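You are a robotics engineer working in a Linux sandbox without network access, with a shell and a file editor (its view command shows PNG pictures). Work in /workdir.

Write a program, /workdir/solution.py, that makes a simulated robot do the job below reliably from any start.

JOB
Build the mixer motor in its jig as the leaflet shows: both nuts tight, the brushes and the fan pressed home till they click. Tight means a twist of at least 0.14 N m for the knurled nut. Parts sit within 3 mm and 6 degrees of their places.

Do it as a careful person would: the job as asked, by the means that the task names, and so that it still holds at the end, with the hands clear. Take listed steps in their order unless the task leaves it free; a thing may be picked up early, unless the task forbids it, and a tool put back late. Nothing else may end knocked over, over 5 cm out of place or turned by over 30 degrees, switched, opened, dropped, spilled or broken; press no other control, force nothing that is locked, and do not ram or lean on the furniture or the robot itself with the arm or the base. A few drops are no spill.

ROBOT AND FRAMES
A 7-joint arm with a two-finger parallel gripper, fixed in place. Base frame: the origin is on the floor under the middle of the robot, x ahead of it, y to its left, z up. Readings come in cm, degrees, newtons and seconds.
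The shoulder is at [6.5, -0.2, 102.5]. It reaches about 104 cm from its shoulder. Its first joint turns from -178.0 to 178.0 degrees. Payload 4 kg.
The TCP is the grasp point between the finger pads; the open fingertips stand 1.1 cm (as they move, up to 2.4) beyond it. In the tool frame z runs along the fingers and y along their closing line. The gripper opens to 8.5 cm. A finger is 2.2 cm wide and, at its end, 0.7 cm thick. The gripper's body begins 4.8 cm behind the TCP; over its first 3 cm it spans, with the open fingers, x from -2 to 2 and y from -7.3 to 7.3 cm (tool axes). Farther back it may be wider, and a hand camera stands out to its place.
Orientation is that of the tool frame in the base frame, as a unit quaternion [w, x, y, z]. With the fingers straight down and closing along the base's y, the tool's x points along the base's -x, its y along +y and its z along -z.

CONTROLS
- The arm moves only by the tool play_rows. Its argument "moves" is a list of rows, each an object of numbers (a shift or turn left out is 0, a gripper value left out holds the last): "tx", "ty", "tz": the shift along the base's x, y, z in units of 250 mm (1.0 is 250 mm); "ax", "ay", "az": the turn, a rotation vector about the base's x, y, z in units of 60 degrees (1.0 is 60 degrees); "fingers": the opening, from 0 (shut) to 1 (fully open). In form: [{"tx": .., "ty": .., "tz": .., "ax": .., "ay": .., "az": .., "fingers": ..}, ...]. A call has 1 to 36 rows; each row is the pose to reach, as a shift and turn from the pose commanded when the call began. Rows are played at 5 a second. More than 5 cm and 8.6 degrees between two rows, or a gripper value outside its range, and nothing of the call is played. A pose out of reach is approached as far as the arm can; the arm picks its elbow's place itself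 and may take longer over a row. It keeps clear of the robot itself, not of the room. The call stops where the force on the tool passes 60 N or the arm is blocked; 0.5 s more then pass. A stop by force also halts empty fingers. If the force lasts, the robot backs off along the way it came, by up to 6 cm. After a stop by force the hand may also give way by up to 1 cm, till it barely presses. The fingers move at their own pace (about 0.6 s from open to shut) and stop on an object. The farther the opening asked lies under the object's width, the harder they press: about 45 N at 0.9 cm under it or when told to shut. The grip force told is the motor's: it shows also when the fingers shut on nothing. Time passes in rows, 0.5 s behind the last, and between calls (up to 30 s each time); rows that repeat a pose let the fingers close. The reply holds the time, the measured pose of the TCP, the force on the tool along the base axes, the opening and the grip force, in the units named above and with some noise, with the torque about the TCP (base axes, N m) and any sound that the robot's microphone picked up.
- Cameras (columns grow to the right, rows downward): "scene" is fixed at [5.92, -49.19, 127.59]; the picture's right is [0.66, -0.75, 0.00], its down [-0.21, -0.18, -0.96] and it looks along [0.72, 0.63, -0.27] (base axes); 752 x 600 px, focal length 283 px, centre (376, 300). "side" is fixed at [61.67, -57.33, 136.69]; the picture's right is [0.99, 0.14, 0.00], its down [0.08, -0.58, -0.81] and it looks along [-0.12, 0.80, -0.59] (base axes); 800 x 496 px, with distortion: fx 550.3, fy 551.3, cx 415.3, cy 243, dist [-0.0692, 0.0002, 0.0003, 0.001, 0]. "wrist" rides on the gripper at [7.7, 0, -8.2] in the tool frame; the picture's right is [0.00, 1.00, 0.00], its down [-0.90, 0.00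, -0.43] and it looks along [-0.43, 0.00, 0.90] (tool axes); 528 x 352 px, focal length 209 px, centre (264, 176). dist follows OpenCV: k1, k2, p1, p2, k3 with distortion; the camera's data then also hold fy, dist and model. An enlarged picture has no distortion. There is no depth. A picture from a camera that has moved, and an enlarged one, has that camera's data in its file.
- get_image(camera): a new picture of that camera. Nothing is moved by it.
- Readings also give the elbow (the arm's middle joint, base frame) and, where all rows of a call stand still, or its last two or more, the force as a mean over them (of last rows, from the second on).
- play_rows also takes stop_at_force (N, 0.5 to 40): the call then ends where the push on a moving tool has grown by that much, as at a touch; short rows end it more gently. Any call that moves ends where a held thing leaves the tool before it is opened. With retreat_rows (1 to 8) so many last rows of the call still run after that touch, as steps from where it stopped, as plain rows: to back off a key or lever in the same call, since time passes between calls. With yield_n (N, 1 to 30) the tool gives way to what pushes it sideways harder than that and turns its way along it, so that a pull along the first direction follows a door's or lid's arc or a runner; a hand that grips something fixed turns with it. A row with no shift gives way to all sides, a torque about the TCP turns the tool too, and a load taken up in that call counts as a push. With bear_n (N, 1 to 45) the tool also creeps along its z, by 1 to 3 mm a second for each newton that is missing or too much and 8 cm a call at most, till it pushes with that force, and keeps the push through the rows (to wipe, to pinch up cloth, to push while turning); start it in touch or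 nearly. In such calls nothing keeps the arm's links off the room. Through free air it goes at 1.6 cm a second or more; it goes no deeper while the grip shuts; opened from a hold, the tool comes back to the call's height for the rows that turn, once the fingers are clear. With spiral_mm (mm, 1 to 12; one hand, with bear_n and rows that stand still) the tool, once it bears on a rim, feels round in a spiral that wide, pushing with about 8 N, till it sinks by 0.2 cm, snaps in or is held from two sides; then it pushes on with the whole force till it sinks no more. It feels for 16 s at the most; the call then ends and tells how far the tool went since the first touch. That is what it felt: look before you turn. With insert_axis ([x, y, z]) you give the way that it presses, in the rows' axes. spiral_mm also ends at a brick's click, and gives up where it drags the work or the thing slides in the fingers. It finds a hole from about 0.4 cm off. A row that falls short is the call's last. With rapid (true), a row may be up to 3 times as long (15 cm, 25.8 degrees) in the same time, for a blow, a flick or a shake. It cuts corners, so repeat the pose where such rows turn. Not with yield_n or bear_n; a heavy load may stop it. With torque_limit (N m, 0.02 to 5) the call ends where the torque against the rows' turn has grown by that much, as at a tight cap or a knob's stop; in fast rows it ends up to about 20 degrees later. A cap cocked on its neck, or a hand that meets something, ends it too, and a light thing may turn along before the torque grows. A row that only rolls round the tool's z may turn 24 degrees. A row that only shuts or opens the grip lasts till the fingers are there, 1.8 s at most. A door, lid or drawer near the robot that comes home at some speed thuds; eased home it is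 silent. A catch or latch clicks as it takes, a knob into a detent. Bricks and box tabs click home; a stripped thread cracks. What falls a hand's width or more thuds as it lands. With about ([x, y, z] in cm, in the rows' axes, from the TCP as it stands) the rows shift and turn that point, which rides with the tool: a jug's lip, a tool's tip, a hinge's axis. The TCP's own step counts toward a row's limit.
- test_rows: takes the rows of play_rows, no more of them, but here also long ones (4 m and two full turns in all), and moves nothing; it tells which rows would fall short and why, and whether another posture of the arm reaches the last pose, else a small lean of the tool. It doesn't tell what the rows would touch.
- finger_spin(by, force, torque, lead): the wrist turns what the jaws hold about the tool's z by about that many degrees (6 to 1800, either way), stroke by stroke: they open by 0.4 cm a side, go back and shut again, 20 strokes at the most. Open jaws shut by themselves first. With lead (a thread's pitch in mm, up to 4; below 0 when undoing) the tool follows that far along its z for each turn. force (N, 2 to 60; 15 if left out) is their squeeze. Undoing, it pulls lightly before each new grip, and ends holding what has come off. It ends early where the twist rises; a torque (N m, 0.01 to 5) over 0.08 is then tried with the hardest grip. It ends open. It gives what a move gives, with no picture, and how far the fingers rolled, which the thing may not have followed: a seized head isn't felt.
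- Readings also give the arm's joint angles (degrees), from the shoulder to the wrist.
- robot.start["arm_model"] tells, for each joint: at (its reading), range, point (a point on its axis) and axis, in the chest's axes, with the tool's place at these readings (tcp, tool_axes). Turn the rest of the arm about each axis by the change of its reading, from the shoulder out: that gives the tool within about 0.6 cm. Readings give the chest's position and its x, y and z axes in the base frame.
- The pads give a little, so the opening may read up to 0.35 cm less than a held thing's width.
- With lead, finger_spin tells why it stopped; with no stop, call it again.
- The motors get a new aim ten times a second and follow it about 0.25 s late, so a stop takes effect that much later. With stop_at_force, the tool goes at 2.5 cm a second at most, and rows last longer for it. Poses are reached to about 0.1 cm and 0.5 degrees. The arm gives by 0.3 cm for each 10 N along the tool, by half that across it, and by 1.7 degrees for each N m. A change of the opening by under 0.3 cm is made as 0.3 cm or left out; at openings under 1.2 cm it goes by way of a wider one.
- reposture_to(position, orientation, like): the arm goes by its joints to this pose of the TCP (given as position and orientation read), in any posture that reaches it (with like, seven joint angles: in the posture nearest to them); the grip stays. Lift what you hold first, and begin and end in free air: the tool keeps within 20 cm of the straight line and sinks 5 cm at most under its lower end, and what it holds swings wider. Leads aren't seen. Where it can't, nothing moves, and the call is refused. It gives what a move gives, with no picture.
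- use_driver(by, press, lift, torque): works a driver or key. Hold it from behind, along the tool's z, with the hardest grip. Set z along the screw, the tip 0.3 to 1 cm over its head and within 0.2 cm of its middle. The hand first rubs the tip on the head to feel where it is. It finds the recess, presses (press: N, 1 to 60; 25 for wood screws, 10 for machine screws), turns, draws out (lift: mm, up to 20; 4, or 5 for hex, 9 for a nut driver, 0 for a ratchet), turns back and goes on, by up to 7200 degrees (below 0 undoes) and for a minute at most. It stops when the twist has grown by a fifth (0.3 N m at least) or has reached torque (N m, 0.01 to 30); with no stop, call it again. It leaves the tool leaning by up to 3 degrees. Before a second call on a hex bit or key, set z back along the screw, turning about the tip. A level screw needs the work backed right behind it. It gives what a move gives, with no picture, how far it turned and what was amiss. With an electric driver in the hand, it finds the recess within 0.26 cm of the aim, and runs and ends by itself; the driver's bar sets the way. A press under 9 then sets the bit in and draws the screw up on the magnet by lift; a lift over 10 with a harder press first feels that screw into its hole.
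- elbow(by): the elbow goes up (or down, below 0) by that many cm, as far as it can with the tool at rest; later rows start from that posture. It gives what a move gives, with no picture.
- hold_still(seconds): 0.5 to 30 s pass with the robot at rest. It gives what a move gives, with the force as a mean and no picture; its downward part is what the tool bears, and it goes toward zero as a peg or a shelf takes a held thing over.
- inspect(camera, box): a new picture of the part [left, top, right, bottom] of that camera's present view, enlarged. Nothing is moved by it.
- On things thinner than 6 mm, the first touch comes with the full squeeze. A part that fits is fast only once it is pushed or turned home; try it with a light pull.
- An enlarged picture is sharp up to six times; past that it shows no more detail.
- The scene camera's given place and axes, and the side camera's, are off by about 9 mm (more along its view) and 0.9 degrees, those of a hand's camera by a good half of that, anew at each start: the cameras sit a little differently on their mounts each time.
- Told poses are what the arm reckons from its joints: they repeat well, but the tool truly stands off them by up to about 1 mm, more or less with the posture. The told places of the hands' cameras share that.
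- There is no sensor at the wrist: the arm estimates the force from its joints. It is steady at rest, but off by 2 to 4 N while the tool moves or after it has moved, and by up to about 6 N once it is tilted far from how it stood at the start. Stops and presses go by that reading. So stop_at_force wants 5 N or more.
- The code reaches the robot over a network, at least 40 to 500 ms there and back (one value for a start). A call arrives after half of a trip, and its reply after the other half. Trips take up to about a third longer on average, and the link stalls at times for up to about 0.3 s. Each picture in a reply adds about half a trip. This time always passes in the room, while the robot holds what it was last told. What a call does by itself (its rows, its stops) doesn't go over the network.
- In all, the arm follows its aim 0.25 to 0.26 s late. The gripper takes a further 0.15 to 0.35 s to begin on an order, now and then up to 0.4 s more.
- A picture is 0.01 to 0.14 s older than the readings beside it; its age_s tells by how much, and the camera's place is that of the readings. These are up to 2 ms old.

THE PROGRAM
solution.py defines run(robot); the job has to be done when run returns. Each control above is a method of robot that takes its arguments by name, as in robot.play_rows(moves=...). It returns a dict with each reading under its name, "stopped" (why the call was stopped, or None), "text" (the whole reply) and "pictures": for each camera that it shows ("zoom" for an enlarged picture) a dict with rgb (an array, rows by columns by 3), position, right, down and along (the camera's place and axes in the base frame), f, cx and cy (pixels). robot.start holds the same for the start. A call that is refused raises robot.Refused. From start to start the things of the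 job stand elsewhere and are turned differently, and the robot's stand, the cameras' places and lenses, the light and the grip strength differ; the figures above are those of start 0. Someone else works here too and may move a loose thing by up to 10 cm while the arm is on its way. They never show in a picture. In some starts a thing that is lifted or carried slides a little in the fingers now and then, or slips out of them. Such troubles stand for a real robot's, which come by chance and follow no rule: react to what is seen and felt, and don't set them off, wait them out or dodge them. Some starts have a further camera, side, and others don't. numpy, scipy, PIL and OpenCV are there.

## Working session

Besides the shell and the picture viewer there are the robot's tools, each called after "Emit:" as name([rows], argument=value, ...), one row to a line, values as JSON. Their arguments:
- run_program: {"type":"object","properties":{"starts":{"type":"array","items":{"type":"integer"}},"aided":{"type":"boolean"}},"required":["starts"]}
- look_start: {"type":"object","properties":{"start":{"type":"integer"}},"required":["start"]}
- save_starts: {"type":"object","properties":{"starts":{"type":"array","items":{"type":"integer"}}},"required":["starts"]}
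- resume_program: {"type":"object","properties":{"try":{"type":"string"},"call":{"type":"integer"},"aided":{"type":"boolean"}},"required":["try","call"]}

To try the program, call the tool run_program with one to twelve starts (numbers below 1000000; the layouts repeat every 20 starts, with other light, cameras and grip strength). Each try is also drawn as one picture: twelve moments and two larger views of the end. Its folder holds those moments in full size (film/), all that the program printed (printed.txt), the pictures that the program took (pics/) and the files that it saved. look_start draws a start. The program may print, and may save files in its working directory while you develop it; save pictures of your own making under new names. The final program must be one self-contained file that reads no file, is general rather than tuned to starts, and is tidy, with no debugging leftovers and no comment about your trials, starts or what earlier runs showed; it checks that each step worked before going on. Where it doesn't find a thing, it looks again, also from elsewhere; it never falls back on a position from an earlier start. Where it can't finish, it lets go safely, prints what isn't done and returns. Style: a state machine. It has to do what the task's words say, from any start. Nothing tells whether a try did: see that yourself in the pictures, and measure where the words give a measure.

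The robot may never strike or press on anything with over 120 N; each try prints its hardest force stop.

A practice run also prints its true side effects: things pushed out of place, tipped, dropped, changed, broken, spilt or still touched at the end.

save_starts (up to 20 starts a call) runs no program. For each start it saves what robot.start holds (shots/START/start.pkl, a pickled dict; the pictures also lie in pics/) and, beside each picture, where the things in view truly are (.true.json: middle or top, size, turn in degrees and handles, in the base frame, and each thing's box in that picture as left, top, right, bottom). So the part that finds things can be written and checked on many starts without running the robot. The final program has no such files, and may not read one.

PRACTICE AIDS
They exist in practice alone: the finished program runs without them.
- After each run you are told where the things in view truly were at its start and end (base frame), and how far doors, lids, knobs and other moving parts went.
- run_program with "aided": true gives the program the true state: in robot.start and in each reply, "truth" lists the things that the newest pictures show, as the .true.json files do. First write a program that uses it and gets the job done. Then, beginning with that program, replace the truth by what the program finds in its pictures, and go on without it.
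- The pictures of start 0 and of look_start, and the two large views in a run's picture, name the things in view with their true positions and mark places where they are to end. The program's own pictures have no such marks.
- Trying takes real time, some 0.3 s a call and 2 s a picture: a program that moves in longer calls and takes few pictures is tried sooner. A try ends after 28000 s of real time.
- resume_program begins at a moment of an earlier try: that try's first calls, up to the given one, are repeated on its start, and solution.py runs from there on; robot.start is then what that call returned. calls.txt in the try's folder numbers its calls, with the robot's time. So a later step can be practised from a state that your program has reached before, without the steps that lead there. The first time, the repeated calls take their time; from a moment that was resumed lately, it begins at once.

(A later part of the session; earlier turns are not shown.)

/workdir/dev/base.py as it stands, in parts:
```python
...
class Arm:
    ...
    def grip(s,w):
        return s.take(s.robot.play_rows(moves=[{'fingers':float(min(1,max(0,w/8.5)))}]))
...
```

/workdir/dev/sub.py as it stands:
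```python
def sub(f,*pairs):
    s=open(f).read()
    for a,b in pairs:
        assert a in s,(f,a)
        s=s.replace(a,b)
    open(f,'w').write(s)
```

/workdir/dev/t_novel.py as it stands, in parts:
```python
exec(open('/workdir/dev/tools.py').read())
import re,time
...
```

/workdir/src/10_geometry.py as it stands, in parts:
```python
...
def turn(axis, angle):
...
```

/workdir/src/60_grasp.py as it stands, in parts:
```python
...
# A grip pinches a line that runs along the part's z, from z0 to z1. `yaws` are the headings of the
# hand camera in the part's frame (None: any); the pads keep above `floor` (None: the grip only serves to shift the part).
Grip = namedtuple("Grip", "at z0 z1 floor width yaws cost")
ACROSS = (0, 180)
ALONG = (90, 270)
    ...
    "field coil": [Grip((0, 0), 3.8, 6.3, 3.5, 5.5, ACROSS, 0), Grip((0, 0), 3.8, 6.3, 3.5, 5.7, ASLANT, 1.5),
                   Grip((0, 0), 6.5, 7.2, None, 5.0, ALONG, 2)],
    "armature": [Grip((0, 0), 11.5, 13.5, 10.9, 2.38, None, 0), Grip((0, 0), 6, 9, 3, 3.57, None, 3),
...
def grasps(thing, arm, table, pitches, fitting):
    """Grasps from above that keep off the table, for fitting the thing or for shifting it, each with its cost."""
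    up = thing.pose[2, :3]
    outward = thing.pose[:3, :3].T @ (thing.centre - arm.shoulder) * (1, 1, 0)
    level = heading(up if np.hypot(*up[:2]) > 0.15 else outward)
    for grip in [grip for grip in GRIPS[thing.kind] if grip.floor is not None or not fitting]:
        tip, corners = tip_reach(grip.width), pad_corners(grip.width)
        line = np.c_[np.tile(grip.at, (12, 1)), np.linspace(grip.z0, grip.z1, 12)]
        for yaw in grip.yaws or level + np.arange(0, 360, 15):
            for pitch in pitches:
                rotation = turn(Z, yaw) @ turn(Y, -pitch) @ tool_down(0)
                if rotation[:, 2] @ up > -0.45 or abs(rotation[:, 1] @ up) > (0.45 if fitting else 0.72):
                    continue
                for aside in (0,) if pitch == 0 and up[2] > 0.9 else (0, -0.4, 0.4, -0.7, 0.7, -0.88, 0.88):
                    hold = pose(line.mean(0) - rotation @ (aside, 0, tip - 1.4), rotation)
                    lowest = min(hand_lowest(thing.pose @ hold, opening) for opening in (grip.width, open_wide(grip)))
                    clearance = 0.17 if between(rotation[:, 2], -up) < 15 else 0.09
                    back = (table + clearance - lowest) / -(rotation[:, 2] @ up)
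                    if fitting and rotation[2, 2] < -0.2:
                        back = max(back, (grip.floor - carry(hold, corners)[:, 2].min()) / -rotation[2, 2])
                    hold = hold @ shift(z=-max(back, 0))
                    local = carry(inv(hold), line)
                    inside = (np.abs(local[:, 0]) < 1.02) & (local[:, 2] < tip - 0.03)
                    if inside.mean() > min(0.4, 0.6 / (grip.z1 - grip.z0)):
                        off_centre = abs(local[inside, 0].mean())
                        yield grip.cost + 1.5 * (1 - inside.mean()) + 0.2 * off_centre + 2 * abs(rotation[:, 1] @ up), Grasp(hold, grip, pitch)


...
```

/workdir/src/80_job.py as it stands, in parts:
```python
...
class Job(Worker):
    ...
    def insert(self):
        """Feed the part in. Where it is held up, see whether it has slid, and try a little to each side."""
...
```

View /tmp/m1.png

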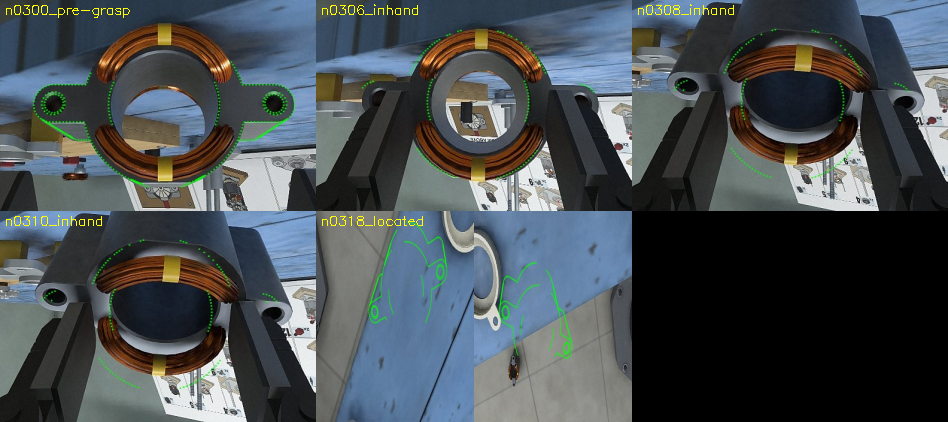

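```bash
cd /workdir && cat > /tmp/e1.py <<'E'
import sys; sys.path.insert(0,'/workdir/dev')
from sub import sub
sub('/workdir/src/60_grasp.py',
('''Grip((0, 0), 6.5, 7.2, None, 5.0, ALONG, 2)],''','''Grip((0, 0), 6.5, 7.2, None, 5.0, ALONG, 2, (-90, -80, 80, 90))],'''),
('''# hand camera in the part's frame (None: any); the pads keep above `floor` (None: the grip only serves to shift the part).
Grip = namedtuple("Grip", "at z0 z1 floor width yaws cost")''',
'''# hand camera in the part's frame and `pitches` the fingers' angles to that line (None: any). The pads
# keep above `floor` (None: the grip only serves to shift the part).
Grip = namedtuple("Grip", "at z0 z1 floor width yaws cost pitches", defaults=[None])'''),
('''            for pitch in pitches:
                rotation = turn(Z, yaw)''','''            for pitch in grip.pitches or pitches:
                rotation = turn(Z, yaw)'''))
E
python /tmp/e1.py; cat src/30_vision.py src/40_arm.py
```

```text
# ---------------------------------------------------------------- fitting solids to pictures

class View:
    """A picture of the hand camera, with the pose and opening that the hand had."""

    def __init__(self, picture, tool, opening, eye):
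        self.rgb = np.ascontiguousarray(picture["rgb"][..., :3])
        self.f, self.centre = picture["f"], np.array([picture["cx"], picture["cy"]]) - 0.5
        self.tool, self.opening, self.eye = tool, opening, eye
        self.size = np.array(self.rgb.shape[1::-1])
        self.floor = 0.35 * float(self.rgb.mean()) + 5
        self.blurred, self.fields = {}, {}

    @property
    def camera(self):
        return self.tool @ self.eye.mount

    def pixels(self, local):
        return local[..., :2] / np.maximum(local[..., 2:], 1e-3) * self.f + self.centre

    def project(self, points):
        return self.pixels(carry(inv(self.camera), points))

    def holds(self, pixels, margin=3):
        return ((pixels > margin) & (pixels < self.size - 1 - margin)).all(-1)

    def smooth(self, blur):
        if blur not in self.blurred:
            if len(self.blurred) > 2:
                self.blurred.clear()
            self.blurred[blur] = cv2.GaussianBlur(self.rgb.astype(np.float32), (0, 0), blur)
        return self.blurred[blur]

    def sample(self, pixels, blur):
        grid = pixels.astype(np.float32)
        return cv2.remap(self.smooth(blur), grid[..., 0], grid[..., 1], cv2.INTER_LINEAR,
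                         borderMode=cv2.BORDER_REPLICATE)

    def edge_field(self, pixel):
        """Edge directions as doubled angles, in cells of about this many pixels."""
        shrink = 2 ** (max(0, round(2 * math.log2(pixel))) / 2)
        if shrink not in self.fields:
            small = cv2.resize(self.smooth(0.4 * shrink + 0.4), None, fx=1 / shrink, fy=1 / shrink,
                               interpolation=cv2.INTER_LINEAR)
            level = cv2.blur(small.mean(-1), (3, 3))[..., None] + self.floor
            gx, gy = (cv2.Sobel(small, cv2.CV_32F, *d, scale=0.25) / level for d in ((1, 0), (0, 1)))
            xx, yy, xy = (gx * gx).sum(-1), (gy * gy).sum(-1), (gx * gy).sum(-1)
            field = np.dstack([xx - yy, 2 * xy]) / (xx + yy + 0.12 ** 2)[..., None]
            self.fields[shrink] = cv2.GaussianBlur(field, (0, 0), 0.7)
        return self.fields[shrink], shrink

    def behind_hand(self, points):
        """Which points (in the tool's frame) the fingers may hide."""
        low, high, _ = hand_boxes(self.opening)
        eye = self.eye.mount[:3, 3]
        enter, leave = ray_span(eye, (points - eye)[:, None], low[SEEN_BOXES] - self.eye.doubt,
                                high[SEEN_BOXES] + self.eye.doubt)
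        return ((enter < leave) & (enter > 0) & (enter < 1)).any(1)

    def visible(self, solid, placed, others=()):
        """The contour points of a solid that this picture shows."""
        eye = self.camera[:3, 3]
        local_eye = carry(inv(placed), eye)
        edges = solid.contours(local_eye)
        edges = edges[self.holds(self.project(carry(placed, edges[:, :3])))]
        edges = edges[~self.behind_hand(carry(inv(self.tool) @ placed, edges[:, :3]))]
        edges = edges[~solid.hides(edges[:, :3] + 1.5 * solid.cell * edges[:, 6:], local_eye)]
        for other, at in others:
            lifted = carry(inv(at) @ placed, edges[:, :3] + 0.08 * edges[:, 6:])
            edges = edges[~other.hides(lifted, carry(inv(at), eye))]
        return edges


class Trace:
    """The contour of a solid in one view, and the picture's edges that lie beside it."""

    def __init__(self, view, edges, to_camera, reach):
        self.view, self.edges, self.points = view, edges, edges[:, :3]
        local = carry(to_camera, self.points)
        self.origin = view.pixels(local)
        along = view.pixels(local + 0.01 * edges[:, 3:6] @ to_camera[:3, :3].T) - self.origin
        along /= np.linalg.norm(along, axis=1, keepdims=True) + 1e-12
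        self.normal = along[:, ::-1] * (1, -1)
        self.scale = view.f / np.median(local[:, 2])
        step = max(1.0, reach * self.scale / 16)
        count = max(4, math.ceil(reach * self.scale / step))
        self.offsets = np.arange(-count - 2, count + 3) * step
        line = self.origin[:, None] + self.offsets[:, None] * self.normal[:, None]
        blur = round(0.8 * step * 2) / 2
        left, mid, right = (view.sample(line + k * 1.5 * step * along[:, None], blur) for k in (-1, 0, 1))
        mean = (left + mid + right) / 3
        level = mean[:, 1:-1].mean(-1) + view.floor
        across = np.linalg.norm(mean[:, 2:] - mean[:, :-2], axis=-1) / level
        lengthwise = np.linalg.norm(right - left, axis=-1)[:, 1:-1] / 1.5 / level
        before, here, after = across[:, :-2], across[:, 1:-1], across[:, 2:]
        power = np.maximum(here - lengthwise[:, 1:-1], 0) ** 2
        self.strength = np.where((here > before) & (here >= after), power / (power + 0.06 ** 2), 0)
        bend = np.minimum(before - 2 * here + after, -1e-9)
        self.found = self.offsets[2:-2] + step * np.clip(0.5 * (before - after) / bend, -0.5, 0.5)

    def place(self, to_camera):
        return ((self.view.pixels(carry(to_camera, self.points)) - self.origin) * self.normal).sum(1)

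    def match(self, place, spread):
        """For each point the way to its likeliest edge (cm), and that edge's weight."""
        gap = (self.found - place[:, None]) / self.scale
        spread = max(spread, 0.8 / self.scale)
        weight = self.strength * np.exp(-0.5 * (gap / spread) ** 2)
        best = (np.arange(len(gap)), weight.argmax(1))
        return gap[best], weight[best]


def align(sights, sigma, reach, start=None, finest=0.022):
    """Fit parameters with a prior of spread `sigma`, so that solids lie on the edges of pictures.

    A sight is (view, solid, function from the parameters to the solid's pose, what may hide it).
    Returns the parameters and the share of the contour that found an edge.
    """
    sigma = np.asarray(sigma, float)
    x = np.zeros(len(sigma)) if start is None else np.array(start, float)
    spread, traces = reach / 2, []
    while True:
        traces = []
        for view, solid, placing, others in sights:
            edges = view.visible(solid, placing(x), others)
            if len(edges) > 8:
                traces.append((Trace(view, edges, inv(view.camera) @ placing(x), 2.5 * spread), placing))
        if not traces:
            return x, 0.0
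        frames = [inv(trace.view.camera) for trace, _ in traces]
        for _ in range(6):
            rows, gaps, weights = [], [], []
            for (trace, placing), frame in zip(traces, frames):
                place = trace.place(frame @ placing(x))
                gap, weight = trace.match(place, spread)
                rows.append(np.stack([trace.place(frame @ placing(x + d)) - place
                                      for d in np.eye(len(x)) * 1e-3], 1) / (1e-3 * trace.scale))
                gaps.append(gap)
                weights.append(weight)
            rows, gaps, weights = np.vstack(rows), np.concatenate(gaps), np.concatenate(weights)
            trust = weights / (3 * spread) ** 2
            normal = rows.T @ (rows * trust[:, None]) + np.diag(sigma ** -2)
            x = x + np.linalg.solve(normal, rows.T @ (gaps * trust) - x / sigma ** 2)
        if spread <= finest:
            return x, float(weights.mean())
        spread = max(finest, spread * 0.55)


def sweep(solid, placed, offsets, views, grain, others=(), most=160):
    """How well the solid's contour lies on edges when it is moved by each of the offsets."""
    total, count = np.zeros(len(offsets)), 0.0
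    for view in views:
        edges = view.visible(solid, placed, others)
        if len(edges) < 12:
            continue
        weight = len(edges)
        edges = edges[np.linspace(0, len(edges) - 1, min(most, len(edges))).astype(int)]
        frame = inv(view.camera)
        local = carry(frame @ placed, edges[:, :3])
        along = view.pixels(local + 0.01 * edges[:, 3:6] @ (frame @ placed)[:3, :3].T) - view.pixels(local)
        angle = 2 * np.arctan2(along[:, 1], along[:, 0])
        field, shrink = view.edge_field(0.7 * grain * view.f / np.median(local[:, 2]))
        moved = local.astype(np.float32) + (offsets @ frame[:3, :3].T).astype(np.float32)[:, None]
        grid = ((view.pixels(moved) + 0.5) / shrink - 0.5).astype(np.float32)
        found = cv2.remap(field, grid[..., 0], grid[..., 1], cv2.INTER_LINEAR)
        total -= weight * (found[..., 0] @ np.cos(angle) + found[..., 1] @ np.sin(angle)) / len(edges)
        count += weight
    return total / max(count, 1)


def lattice(reach, grain, depth=0.0):
    across = np.arange(-round(reach / grain), round(reach / grain) + 1) * grain
    up = np.arange(-round(depth / grain), round(depth / grain) + 1) * grain
    return np.stack(np.meshgrid(across, across, up), -1).reshape(-1, 3)


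def search(solid, guess, views, reach, grain, yaws=(0,), depth=0.0, others=(), floor=-math.inf):
    """The best pose above the floor among shifts of the guess and turns about the vertical, and its score."""
    offsets, spare = lattice(reach, grain, depth), carry(guess, solid.skin)[:, 2].min() - floor
    guess = shift(z=max(-spare, 0)) @ guess
    offsets, best = offsets[offsets[:, 2] >= -max(spare, 0)], (guess, -1.0)
    for yaw in yaws:
        placed = pose(guess[:3, 3], turn(Z, yaw) @ guess[:3, :3])
        scores = sweep(solid, placed, offsets, views, grain, others)
        if scores.max() > best[1]:
            best = (pose(offsets[scores.argmax()]) @ placed, float(scores.max()))
    return best


def nudged(placed, six, pivot=(0, 0, 0)):
    """A pose shifted along and turned about the outer frame's axes, round a point of its own."""
    point = carry(placed, pivot)
    return pose(point) @ twist(six) @ pose(-point) @ placed


def farthest(solid, a, b):
    """How far any point of a solid moves from one pose to the other."""
    return float(np.linalg.norm(carry(a, solid.skin) - carry(b, solid.skin), axis=1).max())


def refine(solid, guess, views, sigma, reach, others=()):
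    def placing(x):
        return nudged(guess, x, solid.middle)
    x, share = align([(view, solid, placing, others) for view in views], sigma, reach)
    return placing(x), share


# ---------------------------------------------------------------- the arm

FULL_OPEN = 8.5


class Trouble(Exception):
    """Something went otherwise than planned. `remedy` is the state that deals with it."""

    def __init__(self, what, remedy="recover"):
        super().__init__(what)
        self.remedy = remedy


class Eye:
    """Where the hand camera sits on the tool, as told and as calibrated, and how it renders the table's blue."""

    def __init__(self, told):
        self.told, self.mount, self.doubt = told, told, 1.0
        self.table = None


def camera_pose(picture):
    axes = np.column_stack([picture["right"], picture["down"], picture["along"]])
    return pose(picture["position"], Rotation.from_matrix(axes).as_matrix())


class Arm:
    def __init__(self, robot):
        self.robot, self.heard, self.gripping = robot, [], False
        self.read(robot.start)
        self.aim, self.asked = self.tool, self.opening
        model, chest = robot.start["arm_model"], np.array(robot.start["chest position"])
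        points = np.array(model["point"]) + chest
        self.shoulder = np.r_[points[0, :2], points[1, 2]]
        self.upper_arm = np.linalg.norm(points[3] - points[1])
        self.forearm = np.linalg.norm(points[5] - points[3])
        self.hand = np.linalg.norm(np.array(model["tcp"]) + chest - points[5])
        self.lens = robot.start["pictures"]["wrist"]
        self.eye = Eye(inv(self.tool) @ camera_pose(self.lens))

    def read(self, reply):
        w, x, y, z = reply["orientation"]
        self.tool = pose(reply["position"], Rotation.from_quat([x, y, z, w]).as_matrix())
        self.force, self.torque = np.array(reply["ft_force"]), np.array(reply["torque"])
        self.opening, self.joints = reply["width"], reply["joint angles"]
        self.stopped, self.text = reply["stopped"], reply["text"]
        self.listen(reply)
        return reply

    def listen(self, reply):
        for line in re.findall(r"^heard: (.*)$", reply["text"], re.MULTILINE):
            self.heard = self.heard + re.findall(r"\w+", line)
        return reply

    @property
    def shied(self):
        """Whether the last move ended only because the arm came near the robot's own stand."""
        return "robot's body" in (self.stopped or "")

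    @property
    def twisted(self):
        """Whether the wrist or the shoulder has gone over into its mirrored posture, where it soon meets its limits."""
        return self.joints[5] < 0 and abs(self.joints[4]) > 95 or abs(self.joints[2]) > 90

    # -- what the arm can reach

    def polar(self, tool):
        """Bearing, distance and height round the shoulder, then the tool's lean (two numbers) and roll."""
        offset = tool[:3, 3] - self.shoulder
        local = turn(Z, -heading(offset)) @ tool[:3, :3]
        lean = swing(-Z, local[:, 2])
        return np.r_[heading(offset), np.hypot(*offset[:2]), tool[2, 3], rotvec(lean)[:2], heading(lean.T @ local[:, 0])]

    def here(self):
        """The tool's polar pose, its roll counted on past half a turn as the wrist has it."""
        polar = self.polar(self.tool)
        if abs(polar[5]) > 140 and polar[5] * self.joints[6] < 0:
            polar[5] -= 360 * np.sign(polar[5])
        return polar

    def from_polar(self, polar):
        bearing, distance, height, lean_x, lean_y, roll = polar
        lean = Rotation.from_rotvec([lean_x, lean_y, 0], degrees=True).as_matrix()
        position = np.r_[(self.shoulder + turn(Z, bearing) @ X * distance)[:2], height]
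        return pose(position, turn(Z, bearing) @ lean @ tool_down(roll))

    def spare(self, tool):
        """How much reach is to spare (cm), at the elbow or at the wrist."""
        x, y, z = (tool[:3, 3] - self.hand * tool[:3, 2] - self.shoulder).tolist()
        out, length, a, b = math.hypot(x, y), math.hypot(x, y, z), self.upper_arm, self.forearm
        droop = math.acos(min(1.0, max(-1.0, (b * b + length * length - a * a) / (2 * b * length)))) - math.asin(z / length)
        fold = between((x, y, -out * math.tan(droop)) if droop < math.pi / 2 else -Z, tool[:3, 2])
        return min(a + b - 0.6 - length, length - 27, out - 20, (114 - fold) / 3)

    # -- moving

    def play(self, poses, opening=None, base=None, **options):
        """Play poses as rows. They count from the measured pose unless `base` is given."""
        base = self.tool if base is None else base
        if opening is not None:
            self.asked = float(np.clip(opening, 0, FULL_OPEN))
        for first in range(0, len(poses), 36):
            rows = []
            for p in poses[first:first + 36]:
                numbers = np.r_[(p[:3, 3] - base[:3, 3]) / 25, rotvec(p @ inv(base)) / 60]
                rows.append(dict(zip(("tx", "ty", "tz", "ax", "ay", "az"), map(float, numbers))))
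                if opening is not None:
                    rows[-1]["fingers"] = self.asked / FULL_OPEN
                if len(rows) > 1 and np.linalg.norm(numbers[3:]) > 2.9:
                    break
            self.read(self.robot.play_rows(moves=rows, **options))
            base = self.aim = self.tool if self.stopped else poses[first + len(rows) - 1]
            if self.gripping and (self.opening < self.asked + 0.1 or "left the tool" in (self.stopped or "")):
                note("LOST", width=self.opening, asked=self.asked, at=self.tool[:3, 3], text=self.stopped, heard=self.heard)
                self.gripping = False
                raise Trouble("the part slipped out of the fingers", "slipped")
            if self.stopped:
                return False
            if len(rows) < len(poses[first:first + 36]):
                return self.play(poses[first + len(rows):], None, base, **options)
        return True

    @staticmethod
    def line(start, goal, step=4.0, angle=7.5):
        count = max(1, math.ceil(apart(start, goal) / step), math.ceil(np.linalg.norm(rotvec(goal @ inv(start))) / angle))
        return [blend(start, goal, (i + 1) / count) for i in range(count)]

    def go(self, goal, step=4.0, opening=None, **options):
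        return self.play(self.line(self.tool, goal, step), opening, **options)

    def push(self, offset, step=0.2, **options):
        """Move the commanded pose on by an offset, whatever the tool has met."""
        return self.play(self.line(self.aim, pose(offset) @ self.aim, step), base=self.aim, **options)

    def set_fingers(self, opening):
        self.play([self.aim], opening, base=self.aim)

    def raise_elbow(self, slack):
        """Bring the elbow back to its top if the upper arm has turned by more than `slack`."""
        if slack < abs(self.joints[2]) < 90:
            self.read(self.robot.elbow(by=25))

    def reposture(self, roll=None):
        """Go by the joints into the usual posture, elbow up and wrist unturned, at a pose close by."""
        bearing, _, height, _, _, rolled = self.polar(self.tool).tolist()
        roll = np.clip(rolled, -140, 140) if roll is None else roll
        for distance, rise, turned_to in itertools.product((45, 51, 40), (0, 5), (roll, 0, 90, -90)):
            goal = self.from_polar([bearing, distance, height + rise, 0, 0, turned_to])
            x, y, z, w = Rotation.from_matrix(goal[:3, :3]).as_quat().tolist()
            with contextlib.suppress(self.robot.Refused):
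                self.read(self.robot.reposture_to(position=goal[:3, 3].tolist(), orientation=[w, x, y, z],
                                                  like=[bearing, 10, 0, 90, 0, 80, float(turned_to)]))
                note("REPOSTURE", joints=self.joints, how=(distance, rise, turned_to))
                self.aim = self.tool
                return
        note("REPOSTURE refused", joints=self.joints)

    # -- seeing

    def look(self, box):
        picture = self.listen(self.robot.inspect(camera="wrist", box=[int(round(b)) for b in box]))["pictures"]["zoom"]
        camera = camera_pose(picture)
        return View(picture, camera @ inv(self.eye.told), self.opening, self.eye)

    def look_at(self, points, margin=0.6):
        """An enlarged picture that takes in these points."""
        height, width = self.lens["rgb"].shape[:2]
        local = carry(inv(self.tool @ self.eye.mount), points)
        depth = np.maximum(local[:, 2:], 3.0)
        pixels = local[:, :2] / depth * self.lens["f"] + (self.lens["cx"], self.lens["cy"])
        pixels = np.clip(pixels, 0, (width, height))
        rim = margin * self.lens["f"] / depth.min()
        share = np.clip(((np.ptp(pixels, axis=0) + 2 * rim) / (width, height)).max(), 1 / 6, 0.9)
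        size = share * np.array([width, height])
        corner = np.clip((pixels.min(0) + pixels.max(0) - size) / 2, 0, (width, height) - size)
        return self.look(np.r_[corner, corner + size])
```

```bash
cd /workdir && cat src/45_world.py src/48_colour.py src/50_survey.py src/90_run.py
```

```text
# ---------------------------------------------------------------- what stands on the bench, and ways past it

class Thing:
    def __init__(self, kind, placed):
        self.kind, self.pose = kind, placed
        self.fitted, self.examined, self.doubted, self.flat = False, False, False, True
        self.shifts = self.misses = 0
        self.tried = []         # poses of the tool from which it was to be picked up

    @property
    def solid(self):
        return SOLIDS[self.kind]

    @property
    def skin(self):
        return carry(self.pose, self.solid.skin)

    @property
    def centre(self):
        return carry(self.pose, self.solid.middle)


class Bench:
    def __init__(self, height):
        self.height, self.outline = height, np.zeros((0, 2))
        self.things, self.mirages = [], []

    def all(self, kind):
        return [thing for thing in self.things if thing.kind == kind]

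    def loose(self):
        return [thing for thing in self.things if thing.kind in GRIPS and not thing.fitted]

    def support(self, points, kind=None):
        """The height of the table, jig or board at these points, or of a peg that this kind would sit on."""
        height = np.full(points.shape[:-1], float(self.height))
        for thing in self.all("jig") + self.all("board"):
            local, plate = carry(inv(thing.pose), points)[..., :2], thing.solid.prisms[0]
            height[(np.abs(local) < plate.half).all(-1)] = self.height + plate.z1
            for peg in PEGS if thing.kind == "board" and kind in ("bearing", "nut") else ():
                height[np.linalg.norm(local - peg, axis=-1) < 1.0] = self.height + (1.4 if kind == "bearing" else 2.0)
        return height

    def screens(self, near, *ignored):
        """The things that may hide something near this point."""
        return [(thing.solid, thing.pose) for thing in self.things
                if thing not in ignored and np.linalg.norm(thing.centre - near) < thing.solid.size + 16]


class Room:
    """The free space over the bench, with some things left out and perhaps a load in the hand."""

    def __init__(self, bench, *ignored, load=None):
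        self.bench, self.height, self.load = bench, bench.height, load
        self.points = np.vstack([thing.skin for thing in bench.things if thing not in ignored] + [np.full((1, 3), 1e3)])
        self.tree = cKDTree(self.points)

    def hand_gap(self, tool, opening, most=3.0):
        return hand_gap(tool, opening, self.points, most)

    def lowest(self, tool, opening):
        """The height of the lowest point of the hand and its load."""
        return min(hand_lowest(tool, opening), math.inf if self.load is None else carry(tool, self.load)[:, 2].min())

    def gap(self, tool, opening, most=3.0):
        gap = min(self.hand_gap(tool, opening, most), self.lowest(tool, opening) - self.height)
        if self.load is not None:
            gap = min(gap, self.tree.query(carry(tool, self.load), distance_upper_bound=most)[0].min())
        return gap


def strain(arm, tool):
    """What a pose costs the arm: little in the middle of its range, infinity beyond it."""
    spare, bearing = arm.spare(tool), heading(tool[:3, 3] - arm.shoulder)
    if spare < 0 or abs(bearing) > 112:
        return math.inf
    roll = math.degrees(math.atan2(tool[1, 0] + tool[0, 1], tool[0, 0] - tool[1, 1]))
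    return max(0, 3 - spare) / 3 + (wrap(roll - bearing) / 150) ** 4


def eased(arm, start, goal, pace):
    """Poses from one polar pose to another, gently started and ended."""
    way = goal - start
    shift_rows = np.linalg.norm([math.radians(way[0]) * max(start[1], goal[1]), way[1], way[2]]) / pace
    turn_rows = (abs(way[0] + way[5]) + np.hypot(*way[3:5]) * (1 + abs(way[5]) / 90)) / 7.5
    rows = max(shift_rows, turn_rows)
    if rows < 0.005:
        return []
    steps = np.r_[0.3, 0.7, np.ones(max(0, math.ceil(rows - 2))), 0.7, 0.3] if rows > 1 else np.ones(2)
    return [arm.from_polar(start + way * share) for share in np.cumsum(steps) / steps.sum()]


def raised(arm, polar, level):
    """The polar pose at this height, drawn in as far as the arm needs."""
    polar = polar.copy()
    polar[2] = level
    for change in sorted(np.arange(-16, 13, 1.0), key=abs):
        if arm.spare(arm.from_polar(polar + np.eye(6)[1] * change)) > 0.2:
            return polar + np.eye(6)[1] * change
    return polar


def route(arm, room, goal, opening, pace=4.0):
    """A path to the goal that keeps clear of everything: direct, or else over the top."""
    start, end = arm.here(), arm.polar(goal)
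    if abs(end[5]) > 175 and abs(start[5] - end[5]) > 300:
        end[5] -= 360 * np.sign(end[5])
    first, last = room.gap(arm.tool, opening), room.gap(goal, opening)

    def leg(a, b, most):
        """By how much a leg lacks the gap that it needs: `most`, or less near a tight end of the way."""
        checked, slack = eased(arm, a, b, 1.2), 0.0
        if not all(arm.spare(tool) > -0.3 for tool in checked[::3]):
            return -5.0
        for tool in checked:
            need = min(most, first - 0.15 + 0.2 * apart(tool, arm.tool), last - 0.15 + 0.2 * apart(tool, goal))
            slack = min(slack, room.gap(tool, opening, max(need, 0) + 0.1) - need)
        return slack

    if min(first, last) > 1 and leg(start, end, 2.2) >= 0:
        return eased(arm, start, end, pace)
    best, best_slack = None, -math.inf
    for level in max(start[2], end[2]) + np.arange(0, 40, 3.0):
        up, over = raised(arm, start, level), raised(arm, end, level)
        for corners in ([start, up, over, end],
                        [start, up, np.r_[up[0], min(up[1], 52), level, 0, 0, up[5]],
                         np.r_[over[0], min(over[1], 52), level, 0, 0, over[5]], over, end]):
            needs = [min(first, 0.8) - 0.15] + [2.2] * (len(corners) - 3) + [min(last, 0.8) - 0.15]
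            worst = min(leg(a, b, need) for a, b, need in zip(corners, corners[1:], needs))
            if worst > best_slack + 0.05 or worst >= 0:
                best, best_slack = corners, worst
            if worst >= 0:
                break
        if best_slack >= 0:
            break
    if best_slack < -0.6:
        raise Trouble("no free way for the arm")
    return [tool for a, b in zip(best, best[1:]) for tool in eased(arm, a, b, pace)]


# ---------------------------------------------------------------- colours, measured against the table's blue

def ramp(x, start, end):
    return np.clip((x - start) / (end - start), 0, 1)


def table_colour(pictures):
    """The mean colour of the bluest things in sight."""
    pixels = np.vstack([rgb[::4, ::4, :3].reshape(-1, 3) for rgb in pictures]).astype(np.float32) + 2
    pixels = pixels[pixels.sum(1) > np.percentile(pixels.sum(1), 25)]
    blueness = pixels[:, 2] / pixels[:, 0]
    return np.median(pixels[blueness > np.percentile(blueness, 85) * 0.9], axis=0)


HUES = {
    "table": lambda light, warm, green: ramp(warm, 0.32, 0.18) * ramp(light, -1.2, -0.8),
    "pale": lambda light, warm, green: ramp(warm, 0.2, 0.36) * ramp(warm, 0.85, 0.7) * ramp(light, -0.7, -0.3),
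    "dark": lambda light, warm, green: ramp(light - np.clip(warm, 0, 0.4), -0.7, -1.1) * ramp(warm, 1.1, 0.8),
    "wood": lambda light, warm, green: ramp(warm, 0.7, 0.85) * ramp(warm, 1.4, 1.2) * ramp(green, 0, 0.03) * ramp(light, -0.8, -0.5),
    "brown": lambda light, warm, green: ramp(warm, 0.7, 0.85) * ramp(green, 0.04, 0.01) * ramp(green, -0.17, -0.11),
    "red": lambda light, warm, green: ramp(warm, 0.7, 1.0) * ramp(green, -0.1, -0.2),
    "copper": lambda light, warm, green: ramp(warm, 1.1, 1.3) * ramp(green, -0.17, -0.08),
}


def hue_map(view, *hues):
    """How far each pixel has one of these hues, from 0 to 1."""
    r, g, b = np.moveaxis(np.log((cv2.GaussianBlur(view.rgb, (0, 0), 0.7).astype(np.float32) + 2) / view.eye.table), -1, 0)
    light, warm = (r + g + b) / 3, r - b
    table = np.abs(warm) < 0.15
    if table.mean() > 0.05:
        light = light - np.percentile(light[table], 60)
    return np.minimum(sum(HUES[hue](light, warm, g - (r + b) / 2) for hue in hues), 1).astype(np.float32)


def silhouette(view, solid, placed, grow=0.0):
    """The pixels that a solid covers, with a rim of `grow` cm."""
    local = carry(inv(view.camera) @ placed, solid.skin)
    local = local[local[:, 2] > 3]
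    pixels = np.round(view.pixels(local)).astype(int)
    mask = np.zeros(view.rgb.shape[:2], np.uint8)
    inside = view.holds(pixels, -1)
    if not inside.any():
        return mask > 0
    mask[pixels[inside, 1], pixels[inside, 0]] = 1
    scale = view.f / local[inside, 2].min()
    bridge = 1.7 * solid.step * scale + 1
    mask = cv2.distanceTransform(1 - mask, cv2.DIST_L2, 3) <= bridge + grow * scale
    return binary_fill_holes(cv2.distanceTransform(mask.astype(np.uint8), cv2.DIST_L2, 3) > bridge)


# ---------------------------------------------------------------- survey and calibration

def on_plane(view, pixels, height):
    camera = view.camera
    rays = np.c_[(pixels - view.centre) / view.f, np.ones(len(pixels))] @ camera[:3, :3].T
    return camera[:3, 3] + rays * (height - camera[2, 3]) / np.minimum(rays[:, 2:], -1e-3)


def table_height(views):
    """The height at which the views agree best on the marks of the blue table top."""
    marks = []
    for view in views:
        grey = np.log(view.smooth(1.5).sum(-1) + 10)
        table = cv2.blur(hue_map(view, "table"), (21, 21)) > 0.8
        marks.append(np.where(table, np.clip(grey - cv2.GaussianBlur(grey, (0, 0), 6), -0.1, 0.1), 0).astype(np.float32))
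    pixels = np.stack(np.meshgrid(np.arange(4, views[0].size[0], 6), np.arange(4, views[0].size[1], 6)), -1).reshape(-1, 2)
    heights = views[0].camera[2, 3] - np.arange(22, 65, 0.4)
    scores = np.zeros(len(heights))
    for i, view in enumerate(views):
        own = marks[i][pixels[:, 1], pixels[:, 0]]
        spots = pixels[own != 0]
        for other, mark in zip(views[i + 1:i + 4], marks[i + 1:i + 4]):
            if len(spots) > 50 and apart(other.tool, view.tool) > 5:
                grid = np.stack([other.project(on_plane(view, spots, z)) for z in heights]).astype(np.float32)
                scores += cv2.remap(mark, grid[..., 0], grid[..., 1], cv2.INTER_LINEAR) @ own[own != 0]
    return float(heights[scores.argmax()])


def find_jig(views, table):
    """The best match to the jig among the patches of bare wood."""
    best = (None, 0.0)
    for view in views:
        wood = cv2.blur(hue_map(view, "wood"), (3, 3)) > 0.5
        for patch in cv2.findContours(wood.astype(np.uint8), cv2.RETR_EXTERNAL, cv2.CHAIN_APPROX_SIMPLE)[0]:
            outline = on_plane(view, patch[:, 0].astype(float), table + 1.5)[:, :2].astype(np.float32)
            (x, y), (length, width), angle = cv2.minAreaRect(outline)
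            if length < width:
                length, width, angle = width, length, angle + 90
            if abs(length - 15.5) < 3 and abs(width - 10.5) < 3:
                found = search(SOLIDS["jig"], pose((x, y, table), turn(Z, angle)), [view], 1.8, 0.3, (-3, 0, 3), 1.8)
                best = max(best, found, key=lambda pair: pair[1])
    return best[0]


def calibrate(eye, views, jig):
    """Set the camera's mount so that all views agree on the jig. Returns the jig's pose and the misfit."""
    solid = SOLIDS["jig"]
    marks = np.array([(a * 6.5, b * 4, 1.8) for a in (1, -1) for b in (1, -1)] + [(*at, 1.8) for at in FEET])
    seen = []
    for view in views:
        placed, _ = search(solid, jig, [view], 2.4, 0.3, (-2.5, 0, 2.5), 2.1)
        placed, share = refine(solid, placed, [view], (1, 1, 1, 1.5, 1.5, 2), 0.5)
        if share > 0.4:
            seen.append((view, view.project(carry(placed, marks))))
    if len(seen) < 5:
        return jig, math.inf
    sigma = np.array([0.6, 0.6, 0.9, 0.6, 0.6, 0.6, 3, 3, 3, 5])

    def unpack(x):
        return eye.told @ twist(x[:6]), nudged(jig, np.r_[x[6:9], 0, 0, x[9]])

    def misfits(x):
        mount, placed = unpack(x)
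        local = [carry(inv(view.tool @ mount) @ placed, marks) for view, _ in seen]
        return np.concatenate([((view.pixels(p) - pixels) * p[:, 2:] / view.f).ravel() for (view, pixels), p in zip(seen, local)])

    x = least_squares(lambda x: np.r_[misfits(x) / 0.08, x / sigma], np.zeros(10), loss="soft_l1").x
    eye.mount, placed = unpack(x)
    eye.doubt = 0.25
    return placed, float(np.median(np.abs(misfits(x))))


def run(robot):
    job, state = Job(robot), "survey"
    while state:
        state = job.advance(state)
    for flaw in job.flaws:
        print(f"Not done: {flaw}.")
    left = [step.title for step in STEPS[len(job.done):]]
    if left:
        print(f"Not done: {', '.join(left)}. Stopped because {job.reason}.")
```

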